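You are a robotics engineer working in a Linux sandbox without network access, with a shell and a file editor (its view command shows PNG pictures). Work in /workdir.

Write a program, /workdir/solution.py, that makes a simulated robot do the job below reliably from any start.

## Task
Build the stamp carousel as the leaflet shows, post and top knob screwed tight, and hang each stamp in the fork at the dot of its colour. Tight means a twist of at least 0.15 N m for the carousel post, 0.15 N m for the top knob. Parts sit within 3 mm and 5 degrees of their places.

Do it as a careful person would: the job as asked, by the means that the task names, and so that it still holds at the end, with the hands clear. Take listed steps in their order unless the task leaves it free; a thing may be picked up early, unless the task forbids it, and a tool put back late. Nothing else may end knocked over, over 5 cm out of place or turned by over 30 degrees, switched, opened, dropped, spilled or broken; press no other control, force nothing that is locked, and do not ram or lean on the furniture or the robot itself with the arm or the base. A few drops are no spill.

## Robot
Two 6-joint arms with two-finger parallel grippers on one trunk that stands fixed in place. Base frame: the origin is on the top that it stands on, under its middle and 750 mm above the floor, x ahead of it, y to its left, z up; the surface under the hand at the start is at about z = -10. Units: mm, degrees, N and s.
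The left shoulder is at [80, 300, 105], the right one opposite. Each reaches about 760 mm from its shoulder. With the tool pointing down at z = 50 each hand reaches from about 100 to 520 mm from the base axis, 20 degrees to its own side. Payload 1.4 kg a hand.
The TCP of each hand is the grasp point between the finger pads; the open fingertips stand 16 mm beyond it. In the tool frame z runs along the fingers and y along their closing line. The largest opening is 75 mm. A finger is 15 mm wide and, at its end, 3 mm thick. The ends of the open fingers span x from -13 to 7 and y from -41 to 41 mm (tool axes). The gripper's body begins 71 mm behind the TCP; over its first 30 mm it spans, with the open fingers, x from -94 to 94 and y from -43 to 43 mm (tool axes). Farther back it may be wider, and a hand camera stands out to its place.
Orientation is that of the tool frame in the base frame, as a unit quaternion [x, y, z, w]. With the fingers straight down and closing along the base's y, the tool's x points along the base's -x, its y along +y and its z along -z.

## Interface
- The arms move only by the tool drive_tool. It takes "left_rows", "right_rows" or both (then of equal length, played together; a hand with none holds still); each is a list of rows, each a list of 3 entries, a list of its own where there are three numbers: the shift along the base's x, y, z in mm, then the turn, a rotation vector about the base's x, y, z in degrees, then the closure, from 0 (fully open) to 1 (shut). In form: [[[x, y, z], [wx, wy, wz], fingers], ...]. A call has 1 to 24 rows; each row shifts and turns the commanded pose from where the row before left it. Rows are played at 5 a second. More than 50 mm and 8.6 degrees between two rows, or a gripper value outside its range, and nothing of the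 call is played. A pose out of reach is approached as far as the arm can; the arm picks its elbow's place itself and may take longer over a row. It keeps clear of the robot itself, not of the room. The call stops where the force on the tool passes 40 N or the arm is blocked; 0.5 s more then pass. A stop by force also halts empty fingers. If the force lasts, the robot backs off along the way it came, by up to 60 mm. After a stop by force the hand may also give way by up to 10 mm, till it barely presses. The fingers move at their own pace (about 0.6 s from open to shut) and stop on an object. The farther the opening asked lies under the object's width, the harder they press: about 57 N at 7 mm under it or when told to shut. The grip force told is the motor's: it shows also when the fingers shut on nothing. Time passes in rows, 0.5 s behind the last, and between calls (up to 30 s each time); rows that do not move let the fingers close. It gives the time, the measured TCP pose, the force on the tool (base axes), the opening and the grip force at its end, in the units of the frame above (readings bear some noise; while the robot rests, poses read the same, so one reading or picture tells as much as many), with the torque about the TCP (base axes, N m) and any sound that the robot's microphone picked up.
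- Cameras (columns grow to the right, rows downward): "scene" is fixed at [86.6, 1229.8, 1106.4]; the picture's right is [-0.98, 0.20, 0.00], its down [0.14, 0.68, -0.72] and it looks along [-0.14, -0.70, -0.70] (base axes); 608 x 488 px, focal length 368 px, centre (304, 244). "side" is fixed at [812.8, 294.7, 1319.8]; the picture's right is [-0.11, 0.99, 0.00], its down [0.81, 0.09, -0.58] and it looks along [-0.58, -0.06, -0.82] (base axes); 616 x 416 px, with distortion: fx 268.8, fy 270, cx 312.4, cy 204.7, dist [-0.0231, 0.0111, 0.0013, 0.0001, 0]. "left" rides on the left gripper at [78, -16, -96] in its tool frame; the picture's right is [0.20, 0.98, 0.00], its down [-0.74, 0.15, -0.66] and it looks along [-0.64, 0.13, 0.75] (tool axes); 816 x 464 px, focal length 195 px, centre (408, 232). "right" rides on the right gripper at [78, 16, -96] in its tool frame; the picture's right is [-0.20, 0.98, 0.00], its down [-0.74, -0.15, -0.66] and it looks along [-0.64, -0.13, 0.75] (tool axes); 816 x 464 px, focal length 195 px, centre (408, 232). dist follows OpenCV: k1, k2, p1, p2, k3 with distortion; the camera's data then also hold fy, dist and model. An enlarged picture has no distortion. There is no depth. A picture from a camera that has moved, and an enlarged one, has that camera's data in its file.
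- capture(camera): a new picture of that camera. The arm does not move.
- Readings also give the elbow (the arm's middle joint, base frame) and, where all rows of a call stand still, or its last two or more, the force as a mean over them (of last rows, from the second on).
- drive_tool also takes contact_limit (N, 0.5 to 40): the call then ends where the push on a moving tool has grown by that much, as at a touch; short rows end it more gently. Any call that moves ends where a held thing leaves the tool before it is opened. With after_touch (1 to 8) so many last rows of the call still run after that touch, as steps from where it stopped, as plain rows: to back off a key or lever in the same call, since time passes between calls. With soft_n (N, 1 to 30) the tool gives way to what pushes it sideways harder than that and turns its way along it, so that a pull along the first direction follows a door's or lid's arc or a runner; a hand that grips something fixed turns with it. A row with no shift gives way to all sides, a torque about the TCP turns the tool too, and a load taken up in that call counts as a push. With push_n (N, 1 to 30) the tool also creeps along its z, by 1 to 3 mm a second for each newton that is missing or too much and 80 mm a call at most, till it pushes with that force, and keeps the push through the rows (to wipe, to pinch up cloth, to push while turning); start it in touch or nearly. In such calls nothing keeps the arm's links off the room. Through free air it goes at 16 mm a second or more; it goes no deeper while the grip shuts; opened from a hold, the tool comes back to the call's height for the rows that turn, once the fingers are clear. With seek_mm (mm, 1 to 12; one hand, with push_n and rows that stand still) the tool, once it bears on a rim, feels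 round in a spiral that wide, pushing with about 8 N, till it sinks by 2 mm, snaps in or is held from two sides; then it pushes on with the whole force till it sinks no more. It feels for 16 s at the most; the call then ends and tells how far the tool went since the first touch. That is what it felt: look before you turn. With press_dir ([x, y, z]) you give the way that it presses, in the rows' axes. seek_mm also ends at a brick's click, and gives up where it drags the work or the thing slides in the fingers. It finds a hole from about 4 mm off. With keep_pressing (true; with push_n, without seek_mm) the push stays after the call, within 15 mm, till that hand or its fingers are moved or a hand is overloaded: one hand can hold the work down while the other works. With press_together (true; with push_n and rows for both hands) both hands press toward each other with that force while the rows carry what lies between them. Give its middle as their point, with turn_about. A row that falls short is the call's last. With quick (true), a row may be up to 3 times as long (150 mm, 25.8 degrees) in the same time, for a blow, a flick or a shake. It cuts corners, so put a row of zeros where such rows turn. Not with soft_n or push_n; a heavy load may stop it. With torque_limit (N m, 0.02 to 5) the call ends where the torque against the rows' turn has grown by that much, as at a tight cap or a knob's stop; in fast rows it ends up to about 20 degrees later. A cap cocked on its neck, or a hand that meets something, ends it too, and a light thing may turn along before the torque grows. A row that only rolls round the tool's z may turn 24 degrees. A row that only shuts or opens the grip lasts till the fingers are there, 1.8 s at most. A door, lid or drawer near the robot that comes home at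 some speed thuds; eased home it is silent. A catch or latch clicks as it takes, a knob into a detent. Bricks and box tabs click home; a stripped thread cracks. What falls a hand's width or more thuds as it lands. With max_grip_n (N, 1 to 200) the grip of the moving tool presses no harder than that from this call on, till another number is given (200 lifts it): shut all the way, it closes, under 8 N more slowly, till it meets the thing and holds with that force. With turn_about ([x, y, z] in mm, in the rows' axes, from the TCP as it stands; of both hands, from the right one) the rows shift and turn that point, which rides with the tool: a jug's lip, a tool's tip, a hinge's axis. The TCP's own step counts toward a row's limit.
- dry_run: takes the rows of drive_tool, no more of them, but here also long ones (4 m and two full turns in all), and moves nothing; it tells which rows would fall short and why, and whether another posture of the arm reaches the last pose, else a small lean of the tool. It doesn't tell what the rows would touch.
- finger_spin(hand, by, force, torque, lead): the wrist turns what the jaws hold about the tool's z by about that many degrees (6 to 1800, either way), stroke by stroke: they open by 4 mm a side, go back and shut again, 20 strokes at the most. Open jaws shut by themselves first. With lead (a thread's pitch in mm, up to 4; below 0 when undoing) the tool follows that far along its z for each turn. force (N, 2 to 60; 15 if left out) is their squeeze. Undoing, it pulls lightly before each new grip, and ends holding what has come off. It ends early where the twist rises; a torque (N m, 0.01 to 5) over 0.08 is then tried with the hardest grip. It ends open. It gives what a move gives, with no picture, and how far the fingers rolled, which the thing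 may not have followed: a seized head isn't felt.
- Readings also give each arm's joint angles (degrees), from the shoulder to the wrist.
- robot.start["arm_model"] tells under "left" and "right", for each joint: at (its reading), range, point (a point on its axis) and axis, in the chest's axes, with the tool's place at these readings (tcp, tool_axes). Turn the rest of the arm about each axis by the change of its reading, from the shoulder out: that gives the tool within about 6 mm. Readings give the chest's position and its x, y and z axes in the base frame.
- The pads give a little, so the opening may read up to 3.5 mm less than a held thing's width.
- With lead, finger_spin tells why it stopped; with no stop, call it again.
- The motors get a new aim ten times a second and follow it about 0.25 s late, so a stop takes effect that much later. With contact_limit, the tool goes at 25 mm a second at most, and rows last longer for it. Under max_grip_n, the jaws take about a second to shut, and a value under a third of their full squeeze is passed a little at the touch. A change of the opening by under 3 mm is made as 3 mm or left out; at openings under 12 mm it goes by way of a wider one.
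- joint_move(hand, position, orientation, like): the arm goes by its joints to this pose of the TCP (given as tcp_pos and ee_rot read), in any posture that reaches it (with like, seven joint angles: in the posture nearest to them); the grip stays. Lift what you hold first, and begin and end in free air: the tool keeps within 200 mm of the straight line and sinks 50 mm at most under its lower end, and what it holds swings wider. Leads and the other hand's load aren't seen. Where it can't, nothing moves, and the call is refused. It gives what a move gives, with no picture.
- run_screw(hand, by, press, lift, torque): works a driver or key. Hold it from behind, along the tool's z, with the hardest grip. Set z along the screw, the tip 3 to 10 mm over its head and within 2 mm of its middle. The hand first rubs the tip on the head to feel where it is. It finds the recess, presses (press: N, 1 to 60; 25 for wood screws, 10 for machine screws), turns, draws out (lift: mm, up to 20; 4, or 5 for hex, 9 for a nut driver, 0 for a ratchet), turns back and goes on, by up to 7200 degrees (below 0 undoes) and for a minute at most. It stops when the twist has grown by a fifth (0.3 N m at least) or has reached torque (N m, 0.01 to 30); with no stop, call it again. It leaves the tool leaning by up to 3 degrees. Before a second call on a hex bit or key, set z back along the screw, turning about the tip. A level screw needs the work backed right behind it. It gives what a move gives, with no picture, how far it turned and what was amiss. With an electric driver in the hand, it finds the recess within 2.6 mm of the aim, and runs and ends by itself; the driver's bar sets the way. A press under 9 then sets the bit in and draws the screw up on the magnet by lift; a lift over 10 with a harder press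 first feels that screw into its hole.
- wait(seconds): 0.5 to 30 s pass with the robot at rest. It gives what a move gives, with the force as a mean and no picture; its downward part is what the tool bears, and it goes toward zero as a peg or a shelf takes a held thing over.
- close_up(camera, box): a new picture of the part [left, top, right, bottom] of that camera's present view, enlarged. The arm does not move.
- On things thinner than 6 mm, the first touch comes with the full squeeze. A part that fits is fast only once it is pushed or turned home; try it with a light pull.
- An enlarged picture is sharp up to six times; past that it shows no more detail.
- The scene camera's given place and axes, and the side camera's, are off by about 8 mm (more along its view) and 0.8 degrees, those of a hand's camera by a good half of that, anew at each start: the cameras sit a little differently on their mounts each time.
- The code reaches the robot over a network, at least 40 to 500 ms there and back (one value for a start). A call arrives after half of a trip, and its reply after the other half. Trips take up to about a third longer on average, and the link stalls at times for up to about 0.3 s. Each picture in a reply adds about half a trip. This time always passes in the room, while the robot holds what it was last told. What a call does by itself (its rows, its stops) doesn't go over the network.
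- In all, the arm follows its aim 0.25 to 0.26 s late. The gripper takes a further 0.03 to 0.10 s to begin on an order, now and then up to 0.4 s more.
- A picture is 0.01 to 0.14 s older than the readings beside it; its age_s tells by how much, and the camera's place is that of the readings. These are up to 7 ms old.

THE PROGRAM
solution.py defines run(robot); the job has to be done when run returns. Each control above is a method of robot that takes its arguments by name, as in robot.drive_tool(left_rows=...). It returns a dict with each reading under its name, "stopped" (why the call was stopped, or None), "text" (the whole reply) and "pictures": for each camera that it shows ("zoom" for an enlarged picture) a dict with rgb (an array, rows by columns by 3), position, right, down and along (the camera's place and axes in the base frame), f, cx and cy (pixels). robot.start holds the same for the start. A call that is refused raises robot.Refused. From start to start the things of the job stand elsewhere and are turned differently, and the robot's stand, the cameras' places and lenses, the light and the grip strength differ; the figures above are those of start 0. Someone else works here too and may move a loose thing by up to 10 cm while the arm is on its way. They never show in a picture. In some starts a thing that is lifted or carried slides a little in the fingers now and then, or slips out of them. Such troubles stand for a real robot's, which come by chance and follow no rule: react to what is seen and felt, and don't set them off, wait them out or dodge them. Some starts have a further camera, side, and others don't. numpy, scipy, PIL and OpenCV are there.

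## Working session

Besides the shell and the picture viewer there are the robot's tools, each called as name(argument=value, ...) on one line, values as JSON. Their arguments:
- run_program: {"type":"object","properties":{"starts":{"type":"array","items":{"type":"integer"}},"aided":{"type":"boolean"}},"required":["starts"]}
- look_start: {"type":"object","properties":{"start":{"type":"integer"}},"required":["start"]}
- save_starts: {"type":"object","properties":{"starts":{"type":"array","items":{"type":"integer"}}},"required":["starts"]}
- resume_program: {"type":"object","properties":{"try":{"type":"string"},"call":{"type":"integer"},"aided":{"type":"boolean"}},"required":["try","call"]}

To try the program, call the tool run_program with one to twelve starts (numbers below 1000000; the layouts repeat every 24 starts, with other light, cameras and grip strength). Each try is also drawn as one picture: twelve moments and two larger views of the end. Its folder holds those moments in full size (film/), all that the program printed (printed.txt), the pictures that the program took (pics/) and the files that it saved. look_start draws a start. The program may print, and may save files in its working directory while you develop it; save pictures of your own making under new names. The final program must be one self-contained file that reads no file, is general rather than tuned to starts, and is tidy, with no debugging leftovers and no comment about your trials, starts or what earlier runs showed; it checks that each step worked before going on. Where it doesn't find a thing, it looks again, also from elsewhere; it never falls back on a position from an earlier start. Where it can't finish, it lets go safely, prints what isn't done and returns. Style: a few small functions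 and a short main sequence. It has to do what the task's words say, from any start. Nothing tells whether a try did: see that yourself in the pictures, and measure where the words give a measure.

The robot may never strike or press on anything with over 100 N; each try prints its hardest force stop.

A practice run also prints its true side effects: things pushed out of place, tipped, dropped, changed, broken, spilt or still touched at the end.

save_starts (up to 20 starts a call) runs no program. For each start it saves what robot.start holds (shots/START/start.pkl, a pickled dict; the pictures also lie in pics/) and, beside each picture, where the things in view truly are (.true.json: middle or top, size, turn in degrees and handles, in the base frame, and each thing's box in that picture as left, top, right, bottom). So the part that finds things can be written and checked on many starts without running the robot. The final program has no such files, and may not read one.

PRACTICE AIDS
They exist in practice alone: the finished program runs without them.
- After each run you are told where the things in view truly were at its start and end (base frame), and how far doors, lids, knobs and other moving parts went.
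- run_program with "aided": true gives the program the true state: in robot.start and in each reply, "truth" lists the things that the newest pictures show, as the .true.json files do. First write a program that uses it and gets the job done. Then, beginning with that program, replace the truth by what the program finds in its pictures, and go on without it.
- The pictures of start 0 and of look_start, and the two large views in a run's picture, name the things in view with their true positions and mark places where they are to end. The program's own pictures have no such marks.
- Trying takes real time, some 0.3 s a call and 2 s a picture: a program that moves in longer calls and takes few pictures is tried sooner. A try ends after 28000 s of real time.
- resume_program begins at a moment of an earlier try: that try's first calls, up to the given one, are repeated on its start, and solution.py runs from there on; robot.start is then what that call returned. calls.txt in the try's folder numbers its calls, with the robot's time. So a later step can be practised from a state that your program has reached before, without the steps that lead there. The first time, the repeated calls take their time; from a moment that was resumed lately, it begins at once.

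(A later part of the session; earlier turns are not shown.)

```bash
cd /workdir && cat src/25_parts.py src/30_view.py src/35_calib.py
```

```text
# ---------------------------------------------------------------- shapes

# The dots, anticlockwise round the wheel, as they look where its grey is 130.
COLOURS = {"red": (150, 45, 45), "blue": (40, 60, 140), "green": (35, 100, 55), "yellow": (190, 145, 30),
           "purple": (95, 50, 120), "white": (200, 195, 175), "orange": (190, 85, 35), "black": (45, 45, 45)}


class Body:
    """A solid with a pose T. Subclasses give its bounds, edges and distance."""
    T, leeway = None, 1

    def hides(self, points, eye):
        start = apply(inv(self.T), points)
        ray = unit(apply(inv(self.T), eye) - start) + 1e-9
        walls = (self.bounds[:, None] - start) / ray
        near, far = walls.min(0).max(1).clip(0), walls.max(0).min(1)
        crossing = far > near
        depths = np.linspace(near[crossing], far[crossing], 40)
        crossing[crossing] = self.holds(start[crossing] + depths[..., None] * ray[crossing]).any(0)
        return crossing

    def holds(self, points):
        return self.distance(points) < -.15


class Box(Body):
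    def __init__(self, low, high, T=None):
        self.bounds, self.T = np.array([low, high], float), T

    def distance(self, points):
        beyond = np.maximum(self.bounds[0] - points, points - self.bounds[1])
        return norm(beyond.clip(0)) + beyond.max(-1).clip(max=0)

    def edges(self, eye, step):
        corners = grid(*self.bounds.T)
        return [segments(corners[[i, i | bit]], step) for i in range(8) for bit in (1, 2, 4) if not i & bit]


class Board(Box):
    """A flat top, which the fingertips may come nearer to than to other things."""
    leeway = 4


class Balls(Body):
    def __init__(self, centres, radii):
        self.centres, self.radii, self.T = centres, radii, np.eye(4)
        self.bounds = np.array([centres.min(0) - radii.max(), centres.max(0) + radii.max()])

    def distance(self, points):
        return np.min([norm(points - centre) - r for centre, r in zip(self.centres, self.radii)], 0)


class Part(Body):
    """A turned part: a profile of (radius, height), a bore, and where it is pinched."""

    def __init__(self, name, profile, bore=0, pinch=0, newtons=.2):
        self.name, self.profile, self.bore, self.pinch = name, np.array(profile, float), bore, pinch
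        self.radius, self.height = self.profile.max(0)
        self.width = 2 * np.interp(pinch, *self.profile.T[::-1])
        self.bounds = np.array([[-self.radius, -self.radius, 0], [self.radius, self.radius, self.height]])
        self.bands = [(a, b) for a, b in zip(self.profile, self.profile[1:]) if b[1] - a[1] > 3]
        self.newtons, self.in_hand, self.mounted = newtons, None, False

    @property
    def middle(self):
        return apply(self.T, self.height / 2 * EZ)

    def distance(self, points):
        out, up = norm(points[..., :2]), points[..., 2]
        beyond = [(out - max(a[0], b[0]), np.maximum(a[1] - up, up - b[1])) for a, b in self.bands]
        return np.min([np.hypot(r.clip(0), z.clip(0)) + np.maximum(r, z).clip(max=0) for r, z in beyond], 0)

    def holds(self, points):
        out, up = norm(points[..., :2]), points[..., 2]
        wall = np.minimum(*(np.interp(up + d, *self.profile.T[::-1], 0, 0) for d in (-.15, .15)))
        return (out < wall - .15) & (out >= 1.04 * self.bore)

    def edges(self, eye, step):
        rims = [p for p in self.profile if p[0]] + [(self.bore, z) for z in (0, self.height) if self.bore]
        found = [circle(z * EZ, r, step) for r, z in rims]
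        for (r0, z0), (r1, z1) in self.bands:
            facing = (r0 + (r1 - r0) * (eye[2] - z0) / (z1 - z0)) / (norm(eye[:2]) + 1e-9)
            if r1 and abs(facing) < 1:
                for side in heading(bearing(eye) + np.degrees(np.arccos(facing)) * np.array([-1, 1])):
                    found.append(segments([r0 * side + z0 * EZ, r1 * side + z1 * EZ], step))
        return found


class Stamp(Part):
    block = Box((-20, -11, 3), (20, 11, 19))

    def __init__(self, colour):
        super().__init__(colour + " stamp", [(7, 19), (4.5, 22), (4.5, 43), (11.5, 43), (11.5, 55), (0, 60)], pinch=50)
        self.colour, self.radius = colour, 23
        self.bounds[:, 0] = -20, 20

    def distance(self, points):
        return np.minimum(super().distance(points), self.block.distance(points))

    def holds(self, points):
        return super().holds(points) | self.block.holds(points)

    def edges(self, eye, step):
        return super().edges(eye, step) + self.block.edges(eye, step)


class Wheel(Part):
    """Fork k points along 45 k degrees; COLOURS lists the dots in that order."""
    PLATE, DOT_RING, SLOT_END, SLOT_HALF = 4, 43, 62.8, 5.28

    def __init__(self):
        super().__init__("wheel", [(88.7, 0), (88.7, 4), (13.95, 4), (13.95, 18.85)], bore=4.2, pinch=13, newtons=1.3)

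    def holds(self, points):
        across = heading((bearing(points) + 22.5) % 45 - 22.5) * norm(points[..., :2])[..., None]
        return super().holds(points) & ((across[..., 0] < self.SLOT_END) | (abs(across[..., 1]) > self.SLOT_HALF))

    def edges(self, eye, step):
        top = self.PLATE * EZ
        found = [circle(self.height * EZ, r, step) for r in (self.bore, self.width / 2)]
        for out, side in zip(heading(45 * np.arange(8)), self.SLOT_HALF * heading(45 * np.arange(8) + 90)):
            found.append(circle(top + self.DOT_RING * out, 7.9, step))
            slot = [80 * out + side, self.SLOT_END * out + side, self.SLOT_END * out - side, 80 * out - side]
            found.append(segments(top + np.array(slot), step))
        return found


def make_parts():
    parts = [Part("foot", [(60, 1.4), (60, 12.9), (3, 17.8), (3, 28)]),
             Part("post", [(13, 0), (13, 14), (7.5, 18), (7.5, 52), (4, 52), (4, 91), (3, 92), (3, 101)], pinch=38, newtons=1.3),
             Part("collar", [(12, 0), (12, 11)], bore=4.3, pinch=7.5),
             Wheel(),
             Part("spacer", [(11, 0), (11, 9.4)], bore=4.3, pinch=7),
             Part("knob", [(9, 0), (9, 11), (15, 11), (15, 21), (0, 25)], pinch=16),
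             *map(Stamp, COLOURS)]
    return {part.name: part for part in parts}


# ---------------------------------------------------------------- pictures

# Cuts through a finger, in the tool's frame: z, back x, front x, thickness.
FINGER = np.array([(16, -5.7, 5.7, 2.8), (-10.8, -30, 5.8, 7.6), (-22, -42, 6, 12.1), (-64, -94, 7, 31)])


def hand_blocks(gap):
    """Convex point sets that cover the hand as its own camera sees it."""
    blocks = [grid((-100, 7), (-50, 50), (-67, -120))]
    for side in (-1, 1):
        cuts = [grid((back - m, front + m), side * (gap / 2 + np.array([-m, thick + m])), [z + m])
                for (z, back, front, thick), m in zip(FINGER, (.6, .8, 1.2, 2.5))]
        blocks += [np.vstack(pair) for pair in zip(cuts, cuts[1:])]
    return blocks


def sample(image, uv):
    """The image's values at pixel positions; zero outside it."""
    flat = np.clip(uv, -9, 3e4).reshape(-1, 2).astype(np.float32)
    out = cv2.remap(image, np.resize(flat, (len(flat) // 512 + 1, 512, 2)), None, cv2.INTER_LINEAR)
    return out.reshape((-1,) + image.shape[2:])[:len(flat)].reshape(uv.shape[:-1] + image.shape[2:])


class View:
    """A new picture from a hand's camera, enlarged to a span in mm round a point if one is given."""

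    def __init__(self, arm, point=None, span=None):
        if point is None:
            picture = arm.robot.capture(camera=arm.name)["pictures"][arm.name]
        else:
            picture = arm.robot.close_up(camera=arm.name, box=self.box(arm, point, span))["pictures"]["zoom"]
        self.f, self.centre = picture["f"], np.array([picture["cx"], picture["cy"]]) - .5
        self.arm, self.state, self.gap = arm, (arm.motors, arm.play), arm.gap
        self.image = cv2.GaussianBlur(picture["rgb"].astype(np.float32), (0, 0), 1.0)
        self.locate()

    @staticmethod
    def box(arm, point, span):
        whole = arm.robot.start["pictures"][arm.name]
        size, v = np.array(whole["rgb"].shape[1::-1]), apply(inv(arm.tool @ arm.camera), point)
        depth = max(v[2], 1)
        half = size / 2 * np.clip(whole["f"] * span * norm(v) / depth ** 2 / size[1], 1 / 6, 1)
        middle = np.clip(whole["f"] * v[:2] / depth + (whole["cx"], whole["cy"]), half, size - half)
        return np.r_[middle - half, middle + half].round().astype(int).tolist()

    def locate(self):
        """Places the camera by the arm's present calibration, and masks the hand."""
        self.tool = self.arm.tool_at(*self.state)
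        self.T = self.tool @ self.arm.camera
        self.eye = self.T[:3, 3]
        self.free = np.pad(np.full(np.array(self.image.shape[:2]) - 6, 2, np.uint8), 3)
        for block in hand_blocks(self.gap):
            outline = self.project(apply(self.tool, block)).clip(-3e4, 3e4).astype(np.int32)
            cv2.fillConvexPoly(self.free, cv2.convexHull(outline), 1)

    def project(self, points):
        v = (points - self.eye) @ self.T[:3, :3]
        return self.centre + self.f * v[..., :2] / np.maximum(v[..., 2:], .01)

    def scale(self, point):
        """Pixels to the millimetre at a point."""
        return self.f / max((point - self.eye) @ self.T[:3, 2], 30)

    def open_at(self, points, uv):
        """Whether the hand leaves points in sight at the given pixels."""
        return sample(self.free, uv) > (apply(inv(self.tool), points)[..., 0] < 8)

    def shows(self, points, bodies=()):
        shown = self.open_at(points, self.project(points))
        for body in bodies:
            shown[shown] = ~body.hides(points[shown], self.eye)
        return shown

    def edges(self, body, others=()):
        """The points of a body's edges that should be in sight, with their directions."""
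        step = max(6 / self.scale(body.T[:3, 3]), norm(body.bounds[1] - body.bounds[0]) / 120)
        points, along = joined(body.edges(apply(inv(body.T), self.eye), step))
        points, along = apply(body.T, points), along @ body.T[:3, :3].T
        shown = self.shows(points, {body, *others})
        return points[shown], along[shown]

    def trace(self, points, along):
        """Where edge points fall in the picture, and their normals there."""
        uv = self.project(points)
        return uv, unit(self.project(points + .1 * along) - uv)[:, ::-1] * [1, -1]

    def contrast(self, body, shifts, blur, others=()):
        """For each shift of a body, how well its edges stand out within blur (mm)."""
        points, along = (column[::len(column) // 120 + 1] for column in self.edges(body, others))
        across = self.trace(points, along)[1] * max(1.5, blur * self.scale(body.T[:3, 3]))
        uv = self.project(points + shifts[:, None])
        a, b = sample(self.image, uv + across), sample(self.image, uv - across)
        free = self.open_at(points, uv + across) & self.open_at(points, uv - across)
        step = (a - b) / ((a + b).mean(-1, keepdims=True) / 2 + 25) * free[..., None]
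        step /= np.hypot(norm(step), .25)[..., None]
        return np.sqrt((step[:, 1:] * step[:, :-1]).sum(-1).clip(0)).sum(1) / (len(points) + 8)

    def match(self, points, along, origin, reach):
        """Seeks each point's edge within reach (pixels) along its normal.

        Gives the offsets, how clear each edge is, and how the offsets answer to a twist about origin."""
        uv, normal = self.trace(points, along)
        k = np.arange(-reach - 1, reach + 1.01, .5)
        line, aside = uv[:, None] + k[:, None] * normal[:, None], normal[:, None, ::-1] * [1, -1]
        colour = sum(sample(self.image, line + a * aside) for a in (-2, 0, 2)) / 3
        slope = norm(colour[:, 2:] - colour[:, :-2]) / (colour.mean((1, 2))[:, None] + 25)
        a, b, c = slope[:, :-2], slope[:, 1:-1], slope[:, 2:]
        merit = b * (b >= a) * (b >= c) * np.exp(-(k[2:-2] / reach) ** 2) * self.open_at(points[:, None], line[:, 2:-2])
        best = np.arange(len(uv)), merit.argmax(1)
        a, b, c = a[best], b[best], c[best]
        offset = k[2:-2][best[1]] + .5 * np.clip(.5 * (a - c) / (a - 2 * b + c - 1e-9), -1, 1)
        pull = 10 * np.stack([((self.project(points + .1 * axis) - uv) * normal).sum(1) for axis in AXES], 1)
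        return (offset, np.clip(b / .03, 0, 1) ** 2 * (merit[best] > 0),
                np.c_[pull, np.radians(np.cross(points - origin, pull))])


def robust_step(matches, sofar, prior):
    """The twist that best meets the matched edges, and their information on it."""
    offset, clear, slope, noise = (np.concatenate(column) for column in zip(*matches))
    step = np.zeros(6)
    for widen in (3, 2, 1.5, 1, 1):
        trust = clear / noise ** 2 / (1 + ((offset - slope @ step) / (widen * noise)) ** 2) / 6
        information = slope.T * trust @ slope
        step = np.linalg.solve(information + prior, slope.T @ (trust * offset) - prior @ sofar)
    met = (abs(offset - slope @ step) < 1.5 * noise) * clear
    return step, information, met.sum() / (len(met) + 8)


def fit(bodies, views, spread, others=(), reach=3., frame=np.eye(4)):
    """Moves the bodies, as one, onto their edges in the views; spread is the doubt along the frame's axes.

    Gives the share of the edges that were met, and the information on the first body's pose."""
    start, axes = bodies[0].T, np.kron(np.eye(2), frame[:3, :3]) / spread
    within = [inv(start) @ body.T for body in bodies]
    for mm in np.r_[np.geomspace(reach, .5, 5), .5]:
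        T, matches = bodies[0].T, []
        for view in views:
            pixels = np.clip(mm * view.scale(T[:3, 3]), 2, 30)
            points, along = joined([view.edges(body, [*bodies, *others]) for body in bodies])
            matches.append((*view.match(points, along, T[:3, 3], pixels), np.full(len(points), pixels / 4)))
        step, information, share = robust_step(matches, twist_between(start, T), axes @ axes.T)
        for body, place in zip(bodies, within):
            body.T = nudged(T, step) @ place
    return share, information


def search(body, views, poses, radius, step, others=(), heights=(0,)):
    """Puts the body at the one of the poses, shifted within radius, whose edges stand out best."""
    span = step * np.arange(-(radius // step), radius // step + 1)
    shifts, scores = grid(span, span, heights), []
    for body.T in poses:
        scores.append(np.mean([view.contrast(body, shifts, .6 * step, others) for view in views], 0))
    which, shift = np.unravel_index(np.argmax(scores), np.shape(scores))
    body.T = pose(shifts[shift]) @ poses[which]
    return np.max(scores)


# ---------------------------------------------------------------- calibration

class Fingers(Box):
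    """The outline of the open fingers, which ties the camera to the tool."""

    def __init__(self, view):
        super().__init__((-25, -50, -22), (6, 50, 16), view.tool)
        self.outline = np.array([(-24.3, .3, -5), (-5.7, 0, 16), (5.7, 0, 16), (5.7, 2.8, 16),
                                 (5.75, 7.6, -10.8), (5.9, 12.1, -22)]) + view.gap / 2 * EY

    def holds(self, points):
        return np.zeros(points.shape[:-1], bool)

    def edges(self, eye, step):
        return [segments(self.outline * (1, side, 1), step) for side in (-1, 1)]


class Sighting:
    """A fitted pose as the camera saw it, with weights for how sure each direction is."""

    def __init__(self, view, body, information, floor):
        self.body, self.state, self.seen = body, view.state, inv(view.T) @ body.T
        into_camera = np.kron(np.eye(2), view.T[:3, :3].T)
        doubt = into_camera @ inv(information + 1e-6 * np.eye(6)) @ into_camera.T
        self.weights = inv(np.linalg.cholesky(doubt + np.diag(np.repeat(floor, 3) ** 2)))

    def misfit(self, expected):
        return self.weights @ twist_between(self.seen, expected)


def calibrate(arm, fingers, sightings, loose):
    """Finds the arm's errors, and the places of the loose landmarks, that explain the sightings."""
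    states = [np.array(column) for column in zip(*(s.state for s in sightings))]
    starts = [body.T for body in loose]

    def misfits(x):
        arm.calibration = USUAL + SPREAD * x[:30].reshape(5, 6)
        for body, start, (dx, dy, turn) in zip(loose, starts, x[30:].reshape(-1, 3)):
            body.T = nudged(start, np.array([dx, dy, 0, 0, 0, turn * isinstance(body, Wheel)]))
        from_cameras = inv(arm.tool_at(*states) @ arm.camera) if sightings else []
        misses = [s.misfit(T @ s.body.T) for s, T in zip(sightings, from_cameras)]
        return np.concatenate([x[:30], x[30:] / 50, fingers.misfit(inv(arm.camera)),
                               *(miss / (1 + miss @ miss / 15) ** .35 for miss in misses)])

    guess = np.r_[((arm.calibration - USUAL) / (SPREAD + 1e-9)).ravel(), np.zeros(3 * len(loose))]
    misfits(least_squares(misfits, guess + 1e-3, ftol=1e-3, max_nfev=25, x_scale=1e3).x)


def sight_fingers(arm):
    view = View(arm, apply(arm.tool, (0, 0, 2)), 62)
    view.free[3:-3, 3:-3] = 2
    fingers = Fingers(view)
    search(fingers, [view], [view.tool], 10, 1.2, heights=np.arange(-12, 13, 2))
    share, information = fit([fingers], [view], (5, 5, 5, .5, .5, .5), reach=1.5)
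    return Sighting(view, fingers, information * (share > .4), (.1, .05))


def warmth(rgb):
    return (rgb[..., 0] - rgb[..., 2]) / (rgb[..., 0] + rgb[..., 2] + 30)


def spot_wheel(wheel, view, places):
    """Puts the wheel at the place where its ring of dots shows best. Gives a score up to 1."""
    places = places[view.shows(places) | view.shows(places + 30 * EX) | view.shows(places + 30 * EY)]
    if not len(places):
        return 0
    rings = [view.project(places[:, None] + wheel.PLATE * EZ + r * heading(9 * np.arange(40))) for r in (43, 56)]
    ratio = np.log((sample(view.image, rings[0]) + 12) / (sample(view.image, rings[1]) + 12))
    scores = sum(np.roll((1 - norm(ratio - np.log((np.float32(rgb) + 12) / 142))).clip(0), -5 * k, 1)
                 for k, rgb in enumerate(COLOURS.values())) / 8
    place, turn = np.unravel_index(scores.argmax(), scores.shape)
    wheel.T = turned(EZ, 9 * turn, places[place])
    return scores.max()


def spot_foot(foot, view, places):
    """Puts the foot at the place where a grey disc shows best on the wood. Gives a score up to 1."""
    places = places[norm(places[:, :2]) > 130]
    rings = [view.project(places[:, None] + 7 * EZ + r * heading(15 * np.arange(24))) for r in (25, 52, 72)]
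    core, inner, outer = (warmth(sample(view.image, ring)) for ring in rings)
    steps = np.clip((outer - np.maximum(core, inner)) / .18, -1, 1)
    scores = (steps * (sample(view.free, rings[1]) > 1) * (sample(view.free, rings[2]) > 1)).mean(1)
    foot.T = pose(places[scores > scores.max() - .04].mean(0))
    return scores.max()


def sight_landmark(arm, whole, body, spot):
    """Finds the wheel or the foot in a whole view and measures it in an enlarged one."""
    known, level = body.T, 8 if spot is spot_wheel else 0
    if known is None:
        places = grid(np.arange(120, 760, 5), np.arange(-330, 560, 5), [level])
    else:
        places = known[:3, 3] + grid(np.arange(-50, 51, 4), np.arange(-50, 51, 4), [0])
    sighting = None
    if spot(body, whole, places) > .4 and whole.shows(circle(body.T[:3, 3], 55, 15)[0]).mean() > .7:
        view = View(arm, body.T[:3, 3], 2 * body.radius + 40)
        search(body, [view], [body.T], 18, 3, heights=np.arange(-20, 21, 5))
        share, information = fit([body], [view], (30, 30, 30, 6, 6, 6 if level else .01), reach=4)
        if share > .45:
            sighting = Sighting(view, body, information, (.5, .15))
            if known is None:
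                known = turned(EZ, bearing(body.T[:3, 0]), (*body.T[:2, 3], level))
    body.T = known
    return sighting
```

```bash
cd /workdir && cat src/40_plan.py src/50_survey.py src/60_skills.py; cat dev/rec.py dev/aid.py dev/f2.py
```

```text
# ---------------------------------------------------------------- planning

TILTS = np.array([-55, -40, -25, -12, 0, 8, 16, 24, 32, 40, 48, 55, 62])
TURNS = np.arange(0, 360, 15)
PINCH_DEPTH = 10
LINK_BALLS = [(1, (0, 0, 150), 40), (1, (0, 0, 205), 40), (2, (0, 0, 0), 52), (2, (60, 0, 55), 42),
              (2, (120, 0, 60), 38), (2, (180, 0, 60), 38), (3, (0, 0, 0), 45), (3, (60, 0, 35), 45),
              (4, (0, 0, 0), 42), (5, (45, 0, 0), 40), (6, (45, 0, -118), 20)]


class Cell:
    """The robot's arms and what is known of the things round them."""

    def __init__(self, robot):
        self.arms = [Arm(robot, "left"), Arm(robot, "right")]
        self.parts = make_parts()
        self.boards = [Board((-2000, -2000, -500), (2000, 2000, 0), np.eye(4))]
        mast = Part("mast", [(58, 0), (58, 60), (48, 60), (48, 130), (32, 130), (32, 900)])
        mast.T = np.eye(4)
        self.fixtures = [mast] + [Box(low, high, pose((60, y, 0))) for y in (-300, 300) for low, high in
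                                  (((-40, -104, 0), (40, 104, 24)), ((-42, -45, 0), (50, 45, 140)))]

    def bodies(self, *without):
        placed = [part for part in self.parts.values() if part.T is not None and part not in without]
        return placed + self.boards + self.fixtures

    def stack(self):
        return [part for part in self.parts.values() if part.mounted]


def hand_balls(arm, gap):
    balls = [(*arm.camera[:3, 3] + (10, 0, -11), 23)]
    balls += [(x, y, -84, 18) for x in (-78, -44, -10) for y in (-36, 0, 36)]
    for z in (14.5, 9, 2, -7, -18, -33, -52):
        back, front, thick = (np.interp(-z, -FINGER[:, 0], column) for column in FINGER.T[1:])
        balls += [(x, side * (gap + thick) / 2, z, thick / 2) for side in (-1, 1)
                  for x in np.linspace(back + .7 * thick, front - thick / 2, 4)]
    return np.array(balls)


def arm_balls(arm, q, gap=None, load=None):
    """Centres and radii of balls that fill the arm, for each row of angles; finer if given a gap."""
    frames = [arm.mount @ T for T in links(q)]
    centres = np.stack([frames[link][..., :3, :] @ (*at, 1) for link, at, _ in LINK_BALLS], -2)
    radii = np.array([r for _, _, r in LINK_BALLS], float)
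    balls = np.array([(-44, 0, -70, 80), (-10, 0, -15, 55)]) if gap is None else hand_balls(arm, gap)
    if load:
        outline = joined(Part.edges(load, 99 * EX, 25) + load.edges(99 * EX, 25))[0]
        balls = np.vstack([balls, np.insert(apply(load.in_hand, outline[::2]), 3, 1, 1)])
    carried = np.insert(balls[:, :3], 3, 1, 1) @ frames[6][..., :3, :].swapaxes(-1, -2)
    return np.concatenate([centres, carried], -2), np.r_[radii, balls[:, 3]]


def arm_body(arm, margin, q=None):
    centres, radii = arm_balls(arm, arm.q if q is None else q)
    return Balls(centres, np.maximum(radii, 45) + margin)


def clearance(cell, arm, q, gap, load=None, without=()):
    """The least distance, up to 25 mm, from the arm to anything, for each row of angles."""
    centres, radii = arm_balls(arm, q, gap, load)
    room, radii = np.full(centres.shape[:-1], 25.), np.broadcast_to(radii, centres.shape[:-1])
    other = next(a for a in cell.arms if a is not arm)
    for body in cell.bodies(load, *without) + [arm_body(other, 20)]:
        local = apply(inv(body.T), centres)
        near = norm(local - local.clip(*body.bounds)) < radii + 25
        room[near] = np.minimum(room[near], (body.distance(local[near]) - radii[near]) * body.leeway)
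    return room.min(-1)


def travel(cell, arm, goal):
    """Takes the arm to the goal angles by the shortest detour that keeps clear."""
    start, best = arm.q, None
    ends = np.minimum(clearance(cell, arm, np.array([start, goal]), arm.gap, arm.load) - 2, 14)
    needed = np.interp(np.arange(48), [0, 9, 38, 47], [ends[0], 14, 14, ends[1]])
    lifts = grid((0, 10, 22, 45), (0, 15, 35)) @ [(0, 0, -1, 1, 0, 0), (0, -1, 1, 0, 0, 0)]
    for first, second in sorted(((a, b) for a in lifts for b in lifts), key=lambda ab: np.abs(ab).sum()):
        up, over = np.clip([start + first, goal + second], LOWEST, HIGHEST + arm.calibration[0].clip(max=0))
        path = np.vstack([np.linspace(start, up, 9)[1:], np.linspace(up, over, 33)[1:], np.linspace(over, goal, 9)[1:]])
        way = np.r_[0, np.cumsum(norm(np.diff(path, axis=0)) + 1e-6)]
        path = resampled(path, 47, way)
        lack = (needed - clearance(cell, arm, path, arm.gap, arm.load)).max()
        if best is None or lack < best[0]:
            best = lack, path
        if lack <= 0:
            break
    if best[0] > 10:
        raise Trouble("no free way for the arm")
    if stop := arm.follow(best[1], .7 if arm.load else 1.):
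        raise Trouble(stop)


def grasp(part, tilt, turn):
    """The tool's pose in a part's frame, tilted about the closing line and turned about the part's axis."""
    t = np.radians(tilt)
    height = part.pinch + 6 * (np.cos(t) - 1) + 5.7 * abs(np.sin(t))
    return turned(EZ, turn) @ lifted(turned(EY, 180 - tilt), height) @ pose(-PINCH_DEPTH * EZ)


def backed(tool, part):
    """The tool's pose drawn back till the fingers are clear of a part."""
    return tool @ pose((part.pinch - part.height - 22) * EZ)


def grasp_costs(cell, arm, part, way):
    """How awkward each tilt and turn of the grasp is for a part that rests at way[0] and moves along way."""
    grasps = grasp(part, TILTS[:, None], TURNS)
    tools = np.array([T @ grasps for T in way] + [backed(way[0] @ grasps, part)])
    q = arm.solve(tools)
    spare = arm.slack(q).min(0)
    usable = (spare > 0) & (np.ptp(q[..., 5], axis=0) < 90) & (tools[0, ..., 2, 2] < -.3)
    room = np.zeros(spare.shape)
    now, part.T = part.T, way[0]
    room[usable] = np.minimum(clearance(cell, arm, q[[0, -1]][:, usable], part.width + 12).min(0),
                              clearance(cell, arm, q[:-1, usable], part.width, without=[part]).min(0))
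    part.T = now
    cost = (TILTS[:, None] / 25) ** 2 + 25 / room.clip(1) + 6 / (spare.clip(0) + 1.5) + (q[0, ..., 4] / 40) ** 2
    return np.where(room > 1.5, cost + (q[0, ..., 5] / 120) ** 2, np.inf)


def clockwise_room(usable):
    """For each grasp, the degrees that it can turn on clockwise."""
    ahead = np.cumprod([np.roll(usable, k, -1) for k in range(len(TURNS))], 0)
    return (ahead.sum(0) - 1) * TURNS[1]


def best_grasp(taking, leaving, symmetry):
    """The cheapest (cost, tilt, turn at the start, turn at the end); the turns differ by whole symmetries."""
    total = taking[:, :, None] + leaving[:, None, :] + np.where((TURNS[:, None] - TURNS) % symmetry, np.inf, 0)
    tilt, first, last = np.unravel_index(total.argmin(), total.shape)
    return total.min(), TILTS[tilt], TURNS[first], TURNS[last]


# ---------------------------------------------------------------- survey

# Joint angles for looking round with the left hand drawn in; the right arm mirrors them.
LOOKOUTS = np.array([(0, 5, -5, 85, -20, 20), (5, 0, 10, 75, -30, -100), (-20, -10, 20, 75, -25, -110),
                     (-35, 0, 0, 85, -25, -45), (-50, -10, 5, 80, 20, -25), (-60, -5, 5, 85, 5, -15),
                     (-60, 10, 5, 85, 30, 70), (-25, 0, 10, 75, 25, 85), (-10, -10, 15, 80, -10, 15)], float)
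MIRROR = np.array([-1, 1, 1, 1, -1, -1])
PARKED = np.array([0., -20, 15, 65, 0, 0])


def look_round(cell, arm):
    """Takes whole views from the lookouts and calibrates the arm on the wheel and the foot."""
    landmarks = {cell.parts["wheel"]: spot_wheel, cell.parts["foot"]: spot_foot}
    loose = [body for body in landmarks if body.T is None]
    views, sightings, fingers = [], [], None
    for q in LOOKOUTS * (1 if arm.name == "left" else MIRROR):
        travel(cell, arm, q + arm.calibration[0])
        fingers = fingers or sight_fingers(arm)
        views.append(View(arm))
        sightings += filter(None, [sight_landmark(arm, views[-1], *entry) for entry in landmarks.items()])
        calibrate(arm, fingers, sightings, [body for body in loose if body.T is not None])
    for view in views:
        view.locate()
    return views


# ---------------------------------------------------------------- handling

SEATS = {"post": 18, "collar": 70, "wheel": 81, "spacer": 100, "knob": 109.4}


def close_view(arm, part):
    return View(arm, part.middle, max(2 * part.radius, .8 * part.height) + 30)


def refit(cell, arm, part):
    """Looks closely at a resting part and corrects its pose."""
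    view, others, before = close_view(arm, part), cell.bodies(part), part.T
    search(part, [view], [before], 8, 1.5, others)
    if fit([part], [view], (5, 5, 1.5, 3, 3, 8), others, 2)[0] < .35:
        part.T = before
        raise Trouble(f"the {part.name} is not where it was")
    if lean(part.T) < 5:
        part.T = aligned(part.T)


def measure_load(cell, arm):
    """Looks at how the held part sits in the fingers."""
    part = arm.load
    view = close_view(arm, part)
    share, _ = fit([part], [view], (2, .3, 1.5, .7, 4, 4), reach=2.5, frame=view.tool)
    part.in_hand = inv(view.tool) @ part.T
    return view


def pick(cell, arm, part, tilt, turn):
    hold = grasp(part, tilt, turn)
    arm.opening = part.width + 16
    travel(cell, arm, arm.solve(backed(part.T @ hold, part)))
    refit(cell, arm, part)
    arm.settle(backed(part.T @ hold, part), 2)
    arm.line(part.T @ hold @ pose(-2 * EZ))
    arm.settle(part.T @ hold, .8)
    arm.grip(0)
    if not -4.5 < arm.gap - part.width < 2:
        raise Trouble(f"missed the {part.name}")
    arm.load, part.in_hand = part, inv(hold)
    arm.line(lifted(arm.tool, 28))
    measure_load(cell, arm)


def align(cell, arm, height, turn):
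    """Brings the held part to a height on the stack's axis, as the camera sees both."""
    part, stack = arm.load, cell.stack()
    for _ in range(3):
        views = [measure_load(cell, arm), View(arm, apply(stack[0].T, height / 2 * EZ), 140)]
        fit(stack, views, (3, 3, 1, .01, .01, .01), [part])
        goal = turned(EZ, turn, apply(stack[0].T, height * EZ))
        miss = twist_between(part.T, goal)
        if norm(miss[:2]) < .6 and norm(miss[3:5]) < 1:
            break
        arm.settle(goal @ inv(part.in_hand), .4)
    return goal




# ================================================================ practice harness
import pickle as _pk, time as _time, traceback as _tb, os as _os
np.set_printoptions(precision=2, suppress=True, linewidth=250)
cv2.setNumThreads(1)
def log(*a):
    with open('log.txt', 'a') as f: print(f'[{_R.n} {_R.clock:.0f}s cpu{_time.process_time():.0f}]', *a, file=f)
class Rec:
    def __init__(s, robot):
        s.robot, s.start, s.Refused, s.n, s.clock, s.truth = robot, robot.start, robot.Refused, 0, robot.start['clock'], {}
        s.keep('start', {}, s.start)
    def keep(s, name, kw, r):
        s.clock = r.get('clock', s.clock); s.last = r
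        for t in r.get('truth') or []:
            if 'centre' in t and t['centre'][2] > -50: s.truth[t['name']] = t
        slim = dict(r); slim['pictures'] = {k: {a: b for a, b in p.items() if a != 'rgb'} for k, p in (r.get('pictures') or {}).items()}
        with open('rec.pkl', 'ab') as f: _pk.dump((s.n, name, kw, slim), f)
        extra = [l for l in r['text'].split('\n') if l and not l.startswith(('left_', 'right_', 'chest', 'head pan', 'clock', 'left joints allow', 'right joints allow'))]
        if extra and name not in ('capture', 'close_up', 'start'): log('TEXT', name, ' | '.join(extra)[:400])
    def __getattr__(s, name):
        def call(**kw):
            s.n += 1
            r = getattr(s.robot, name)(**kw); s.keep(name, kw, r); return r
        return call
def harness(main):
    def run(robot):
        global _R
        _R = Rec(robot)
        try: main(_R)
        except Exception: log(_tb.format_exc()); print(_tb.format_exc()[-300:])
        log('END')
    return run
def draw(v, bodies=(), others=()):
    im = (255 * (v.image[:, :, ::-1] / 255) ** .75).astype(np.uint8).copy()
    im[cv2.morphologyEx(v.free, cv2.MORPH_GRADIENT, np.ones((2, 2), np.uint8)) > 0] = (255, 0, 255)
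    for b in bodies:
        for u in v.project(v.edges(b, [*bodies, *others])[0]): cv2.circle(im, tuple((u * 16).astype(int)), 14, (0, 255, 0), -1, cv2.LINE_AA, 4)
    return im

NAMES = {'foot': 'carousel foot', 'post': 'carousel post', 'collar': 'brass collar', 'wheel': 'stamp wheel', 'spacer': 'nylon spacer', 'knob': 'top knob'}
def true_of(name):
    return _R.truth.get(NAMES.get(name)) or next((t for n, t in _R.truth.items() if n.endswith('stamp') and name.endswith('stamp') and n.split()[0] == name.split()[0]), None)
def tr(*names):
    return ' '.join(f"{n}:{t['centre']} y{t['yaw']} t{t['tilt']}" for n in names if (t := true_of(n)))
def aided_survey(cell):
    views = look_round(cell, cell.arms[0])
    P = cell.parts; f, w = true_of('foot'), true_of('wheel')
    a = wrap(bearing(P['wheel'].T[:3, 3] - P['foot'].T[:3, 3]) - bearing(np.subtract(w['centre'], f['centre'])))
    G = turned(EZ, a, P['foot'].T[:3, 3]) @ pose(-np.array([*f['centre'][:2], f['foot_top_z'][0]]))
    at = lambda t: G @ turned(EZ, t['yaw'], (*t['centre'][:2], t['foot_top_z'][0]))
    if P['foot'].T[1, 3] < 30: views += look_round(cell, cell.arms[1]) if not travel(cell, cell.arms[0], PARKED) else []
    for n, p in P.items():
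        if p.T is None and (t := true_of(n)) and t['tilt'] < 5: p.T = at(t)
    for n, t in _R.truth.items():
        s = np.array(t['size']) / 2
        if n.endswith('board'): cell.boards.append(Board((-s[0], -s[1], -9), (s[0], s[1], 8), at(t)))
        if n.endswith('leaflet'): cell.fixtures.append(Box((-215, -3, 0), (215, 150, 305), at(t) @ turned(EX, -27, (0, -s[1], 0))))
    P['foot'].mounted = True
    log('calib', [a.calibration for a in cell.arms], 'gauge', twist_between(np.eye(4), G))
    return views
_k = [0]
def spy(name, after):
    f = globals()[name]
    def g(*a, **k):
        before = a[0][0].T if name == 'fit' else None
        r = f(*a, **k); after(r, before, *a, **k); return r
    globals()[name] = g
def _fitlog(r, before, bodies, views, spread, others=(), *a, **k):
    _k[0] += 1; n = getattr(bodies[-1], 'name', 'box'); _os.makedirs('fits', exist_ok=True)
    log(f'fit#{_k[0]}', n, f'{r[0]:.2f}', 'at', bodies[0].T[:3, 3], f'lean {lean(bodies[0].T):.1f}', 'moved', twist_between(before, bodies[0].T))
    for i, v in enumerate(views[-2:]): cv2.imwrite(f'fits/{_k[0]:03d}{"ab"[i]}_{n.split()[0]}_{r[0]:.2f}.jpg', draw(v, bodies, others))
    with open('fits.pkl', 'ab') as f: _pk.dump((_k[0], [(getattr(b, 'name', 'box'), b.T) for b in bodies], [(v.n, v.T, v.tool, v.gap) for v in views], r[0], [(b.name, b.T) for b in others if hasattr(b, 'name')]), f)
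spy('fit', _fitlog)
_vi = View.__init__
def _vinit(s, *a, **k): _vi(s, *a, **k); s.n = _R.n
View.__init__ = _vinit
_se = Arm.settle
def _settle(s, goal, *a, **k):
    n = _R.n; m = twist_between(s.tool, goal); r = _se(s, goal, *a, **k); log('settle', m, '->', twist_between(s.tool, goal), 'calls', _R.n - n); return r
Arm.settle = _settle
spy('best_grasp', lambda r, *a, **k: np.isfinite(r[0]) and log('grasp', np.array(r)))
_dr = Arm.drive
def _drive(s, aims, *a, **k):
    m0, a0 = s.motors, s.aim; r = _dr(s, aims, *a, **k)
    with open('drives.pkl', 'ab') as f: _pk.dump(dict(n=_R.n, arm=s.name, m0=m0, a0=a0, m=s.motors, a=s.aim, k=len(aims), load=s.load and s.load.name, by=[x.name for x in _tb.extract_stack()[-5:-1]], learnt=s.learnt.copy(), F=_R.last[s.name + '_wrist_force'], T=_R.last[s.name + '_wrist_torque']), f)
    return r
Arm.drive = _drive

@harness
def run(robot):
    cell = Cell(robot); aided_survey(cell); P = cell.parts; post = P['post']
    arm = cell.arms[0]
    seat = pose(apply(P['foot'].T, 18 * EZ))
    q = arm.q
    for k in range(24):
        before = arm.motors; sg = (1, -1)[k // 4 % 2] * np.array([1, 1, -1, 1, 1, 1]); arm.drive([before + sg * (.15, .4, .8)[k // 8] + arm.lead(q, sg)]); arm.learn(before)
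    taking = grasp_costs(cell, arm, post, [post.T, lifted(post.T, 22)]); leaving = grasp_costs(cell, arm, post, [seat, lifted(seat, 30)])
    room = clockwise_room(np.isfinite(leaving)); log(room.max(1))
    c, tilt, t0, t1 = best_grasp(taking, leaving - np.minimum(room, 200) / 20, 15)
    pick(cell, arm, post, tilt, t0); log('gap', arm.gap, tr('post'))
    turn = t1 - t0
    travel(cell, arm, arm.solve(lifted(seat, 25) @ turned(EZ, turn) @ inv(post.in_hand)))
    arm.line(lifted(seat, 20) @ turned(EZ, turn) @ inv(post.in_hand))
    goal = align(cell, arm, 34, turn)
    def state(tag):
        close_view(arm, post); r = robot.wait(seconds=.5)
        log(tag, 'post', (arm.tool @ post.in_hand)[:3, 3] - P['foot'].T[:3, 3], f'lean {lean(arm.tool @ post.in_hand):.1f}', 'lead', arm.aim - arm.motors, 'F', r['left_wrist_force'], r['left_wrist_torque'], 'gap', arm.gap, r['left_finger_force'], tr('post', 'foot'))
    for d in (5, 10):
        arm.line(lifted(goal, -d) @ inv(post.in_hand)); state(f'down {d}')
    arm.line(lifted(goal, -15) @ inv(post.in_hand)); state('down 15')
    sweep = min(room[list(TILTS).index(tilt), t1 // 15], 210); axis = pose(P['foot'].T[:3, 3]); top = arm.tool; arm.load = None
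    arc = lambda T, a, b: arm.solve(axis @ turned(EZ, -np.linspace(a, b, 25)[1:]) @ inv(axis) @ T)
    log(arm.follow(arc(top, 0, sweep), press=3)); state(f'turn {sweep}')
    for k in range(16):
        T = lifted(top, -min(3, .4 * k))
        arm.grip(post.width + 14); arm.follow(arc(T, sweep, 0), 2, quick=True); arm.settle(T, 1.5); arm.grip(0, 12)
        stop = arm.follow(arc(T, 0, sweep)); state(f'stroke {k} {stop}')
        if robot.last['left_wrist_torque'][2] > .2: break
    arm.grip(post.width + 14); arm.follow(arc(T, sweep, 90), 2, quick=True); T = arm.tool; arm.grip(0)
    for a in range(2, 17, 2):
        arm.follow(arc(T, a - 2, a)); state(f'tight {a}')
        if robot.last['left_wrist_torque'][2] > .5: break
    arm.grip(post.width + 14); arm.line(lifted(arm.tool, 80))
```

```bash
cd /workdir && cat dev/off.py dev/b5.py dev/b6.py dev/truth.py mk.sh lg.sh ed.py mont.py; ls runs shots | tr '\n' ' '
```

```text
import sys,glob,pickle,os,json,time
sys.path.insert(0,'/workdir');sys.path.insert(0,'/workdir/dev')
for f in sorted(glob.glob('/workdir/src/*.py')): exec(compile(open(f).read(),f,'exec'))
from mont import mont
np.set_printoptions(precision=2,suppress=True,linewidth=220)
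def oldlog(n): return pickle.load(open(sorted(glob.glob(f'/workdir/runs/{n}*'))[-1]+'/log.pkl','rb'))
class Fake:
    def __init__(s,l):
        n=l['cam'];s.l=l;s.start={n+'_tcp_pos':l['p'],n+'_ee_rot':Rotation.from_matrix(l['R']).as_quat(),n+'_finger_gap':l['gap']}
    def capture(s,camera): return {'pictures':{camera:s.l}}
def oldview(l): return View(Arm(Fake(l),l['cam']))
def draw(v,bodies=(),others=(),mask=True,im=None,col=(0,255,0)):
    im=(255*(v.image[:,:,::-1]/255)**.75).astype(np.uint8).copy() if im is None else im
    if mask: im[cv2.morphologyEx(v.free,cv2.MORPH_GRADIENT,np.ones((2,2),np.uint8))>0]=(255,0,255)
    for b in bodies:
        for u in v.project(v.edges(b,[*bodies,*others])[0]): cv2.circle(im,tuple((u*16).astype(int)),14,col,-1,cv2.LINE_AA,4)
    return im
def records(run):
    d=sorted(glob.glob(f'/workdir/runs/{run}'))[-1];R=[]
    with open(d+'/rec.pkl','rb') as f:
        while 1:
            try:R.append(pickle.load(f))
            except EOFError:break
    files=[f for f in sorted(glob.glob(d+'/pics/*.png'),key=lambda f:int(os.path.basename(f).split('_')[0]))]
    shots=[p for n,name,kw,r in R[1:] for p in r['pictures'].values()]
    for p,f in zip(shots,files[len(files)-len(shots):]):p['file']=f
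    for k,p in R[0][3]['pictures'].items():p['file']=d+f'/pics/000_{k}.png'
    return R
def withrgb(r): return dict(r,pictures={k:dict(p,rgb=cv2.imread(p['file'])[:,:,::-1].copy()) for k,p in r['pictures'].items()})
def tp(r,n):return pose(r[n+'_tcp_pos'],Rotation.from_quat(r[n+'_ee_rot']).as_rotvec(degrees=True))
def cp(p):return pose(p['position'],Rotation.from_matrix(np.array([p['right'],p['down'],p['along']]).T).as_rotvec(degrees=True))
def truths(R):
    T={}
    for n,name,kw,r in R:
        for t in r.get('truth') or []:
            if 'centre' in t and t['centre'][2]>-50:T.setdefault(t['name'],t)
    return T
class Stills:
    """serves the recorded pictures of one standstill"""
    def __init__(s,R): s.start=withrgb(R[0][3])
    def capture(s,camera): return withrgb(s.now[0][1])
    def close_up(s,camera,box): return withrgb(min([x for x in s.now if 'box' in x[0]],key=lambda x:abs(np.array(x[0]['box'])-box).sum())[1]) if len(s.now)>1 else {'pictures':{'zoom':s.capture(camera)['pictures'][camera]}}
def refine_shape(make,p0,sigma,items,reaches=(2,1.5,1,.7,.5,.5,.4)):
    """items: [views, T, spread, others]"""
    p=np.array(p0,float);sigma=np.array(sigma,float)
    for mm in reaches:
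        H=np.diag(1/sigma**2);g=H@(p0-p);sh=[]
        for it in items:
            views,T,spread,others=it;b=make(p);b.T=T;sh.append(fit([b],views,spread,others,reach=max(mm,.5))[0]);T=it[1]=b.T;rows=[]
            for v in views:
                step=max(6/v.scale(T[:3,3]),norm(b.bounds[1]-b.bounds[0])/150)*1.0137;eye=apply(inv(T),v.eye)
                P,A=joined(b.edges(eye,step));ok=v.shows(apply(T,P),[b,*others]);Pw=apply(T,P)[ok];Aw=A[ok]@T[:3,:3].T
                px=np.clip(mm*v.scale(T[:3,3]),2,30);off,clear,J=v.match(Pw,Aw,T[:3,3],px);uv,nn=v.trace(Pw,Aw);K=[]
                for i in range(len(p)):
                    P2=joined(make(p+1e-4*np.eye(len(p))[i]).edges(eye,step))[0]
                    K.append(((v.project(apply(T,P2)[ok])-uv)*nn).sum(1)*1e4 if len(P2)==len(P) else 0*off)
                w=np.sqrt(clear/(px/4)**2/(1+(off/(px/4))**2)/6);rows.append(w[:,None]*np.c_[J,np.array(K).T,off])
            M=np.vstack(rows);M=M.T@M;M[:6,:6]+=np.diag(1/np.square(spread,dtype=float));S=M[6:,6:]-M[6:,:6]@np.linalg.solve(M[:6,:6],M[:6,6:])
            H+=S[:-1,:-1];g+=S[:-1,-1]
        p+=np.linalg.solve(H,g)*1.3
    print('shape',p,'+-',np.sqrt(np.diag(inv(H))),'share',np.mean(sh).round(2),len(sh));return p
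from off import *
import off
ims=[];_fit=fit
def fit2(b,v,*a,**k):
    r=_fit(b,v,*a,**k);ims.append((draw(v[0],b),f'{r[0]:.2f}'));return r
off.fit=fit2
for run in sys.argv[1:]:
    R=records(run);rob=Stills(R);T=truths(R);P=make_parts();arms={n:Arm(rob,n) for n in('left','right')};stands=[]
    for n,name,kw,r in R[1:]:
        if name=='capture':stands.append([])
        if r['pictures']:stands[-1].append((kw,r))
    for n,arm in arms.items():
        M=inv(tp(R[0][3],n))@cp(R[0][3]['pictures'][n]);fing=None;S=[];t0=time.time();VV=[]
        for st in stands:
            if st[0][0]['camera']!=n:continue
            rob.now=st;m=joints(inv(arm.nominal_mount)@cp(list(st[-1][1]['pictures'].values())[0])@inv(M));arm.play=np.clip(m-arm.motors,-1,1);arm.motors=m
            if fing is None:fing=sight_fingers(arm);calibrate(arm,fing,[],[])
            v=View(arm);VV.append(v)
            for b,sp in((P['wheel'],spot_wheel),(P['foot'],spot_foot)):
                s=sight_landmark(arm,v,b,sp)
                if s:S.append(s)
            v.state=(joints(inv(arm.nominal_mount)@cp(st[0][1]['pictures'][n])@inv(M)),arm.play)
            calibrate(arm,fing,S,[b for b in(P['wheel'],P['foot']) if b.T is not None and n=='left'])
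        if not S:continue
        print(run,n,len(S),time.time()-t0,'\n',arm.calibration)
        for s in S:print(s.body.name,twist_between(s.body.T,arm.tool_at(*s.state)@arm.camera@s.seen),norm(s.misfit(inv(arm.tool_at(*s.state)@arm.camera)@s.body.T)).round(1))
    print(P['wheel'].T[:3,3],T['stamp wheel']['centre'],P['foot'].T[:3,3],T['carousel foot']['centre'])
mont([i[0] for i in ims[:20]],'/workdir/pics/m.png',4,480,[i[1] for i in ims])
import sys;sys.argv=['','011_start20','011_start0','011_start1']
src=open('b5.py').read().replace("ims.append((draw(v[0],b),f'{r[0]:.2f}'))","ims.append((b[0],v,b[0].T,r[0]))").replace('print(','(').rsplit('mont(',1)[0]
exec(src);off.fit=_fit
it=[[v,T,(20,20,20,3,3,.01),()] for b,v,T,s in ims if getattr(b,'name','')=='foot' and s>.45]
p=refine_shape(lambda p:Part('foot',[(60,p[0]),(60,p[1]),(p[2],p[3]),(p[2],28)]),[1.5,11.5,3,14],[2,2,.3,2],it,(2,2,1.5,1,1,.7,.5,.5))
b=Part('foot',[(60,p[0]),(60,p[1]),(p[2],p[3]),(p[2],28)]);o=[]
for v,b.T,_,_ in it[2:16:4]:o.append(draw(v[0],[b]))
mont(o,'/workdir/pics/m.png',2,816)
import json,glob,os
def truth(s):
    T={}
    for f in glob.glob(f'/workdir/shots/{s}/pics/*.true.json'):
        for t in json.load(open(f))['things']:
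            if 'size' in t and t['centre'][2]>-50: T[t['name']]=t
    return T
def starts(): return sorted(int(x) for x in os.listdir('/workdir/shots') if os.path.exists(f'/workdir/shots/{x}/start.pkl'))
#!/bin/bash
cd /workdir; cat "$@" > solution.py; python3 -m py_compile solution.py
#!/bin/bash
sed -n '/calib/,$p' /workdir/runs/$1/log.txt | tr -s ' ' | grep -v '^ \[' | sed 's/\.0\b//g; s/ cpu[0-9]*//; s/\[ /[/g; s/, /,/g' | cut -c1-${2:-260}
def sub(p,*pairs):
    p='/workdir/'+p;s=open(p).read()
    for a,b in zip(pairs[::2],pairs[1::2]):
        assert s.count(a)==1,(p,a,s.count(a));s=s.replace(a,b)
    open(p,'w').write(s)
def redef(p,name,new):
    """replace a top-level def/class"""
    import re
    p='/workdir/'+p;s=open(p).read();m=re.search(r'^(def|class) '+name+r'\b.*?(?=^\S|\Z)',s,re.S|re.M);assert m,name
    open(p,'w').write(s[:m.start()]+(new.strip('\n')+'\n\n\n' if new.strip() else '')+s[m.end():])
import sys,cv2,numpy as np
def mont(ims,out,cols=2,w=760,labels=None):
    r=[]
    for i,im in enumerate(ims):
        if isinstance(im,str): lab=im.split('/')[-1]; im=cv2.imread(im)
        else: lab=labels[i] if labels else str(i)
        s=w/max(im.shape[1],im.shape[0]*1.0); im=cv2.resize(im,None,fx=s,fy=s,interpolation=cv2.INTER_AREA if s<1 else cv2.INTER_CUBIC)
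        cv2.putText(im,lab,(3,14),0,0.45,(0,255,255),1); r.append(im)
    rows=[]
    for i in range(0,len(r),cols):
        h=max(x.shape[0] for x in r[i:i+cols]); row=np.zeros((h,w*cols+2,3),np.uint8)
        for j,x in enumerate(r[i:i+cols]): row[:x.shape[0],j*w:j*w+x.shape[1]]=x
        rows.append(row)
    cv2.imwrite(out,np.vstack(rows))
if __name__=='__main__':
    mont(sys.argv[4:],sys.argv[1],int(sys.argv[2]),int(sys.argv[3]))
runs: 003_start0 004_start0 007_start25 007_start4 007_start53 008_start53 009_start17 009_start3 010_start53 011_start0 011_start1 011_start20 012_start16 013_start12 013_start7  shots: 0 1 100 101 102 11 115 119 12 121 122 124 125 13 14 15 16 17 18 19 2 20 21 22 23 24 25 26 27 28 29 3 30 31 32 33 35 36 37 38 39 4 41 42 43 44 45 46 47 48 49 5 50 51 52 53 54 55 56 57 59 6 60 67 7 71 73 74 76 77 78 8 9 91 95 97 98 
```

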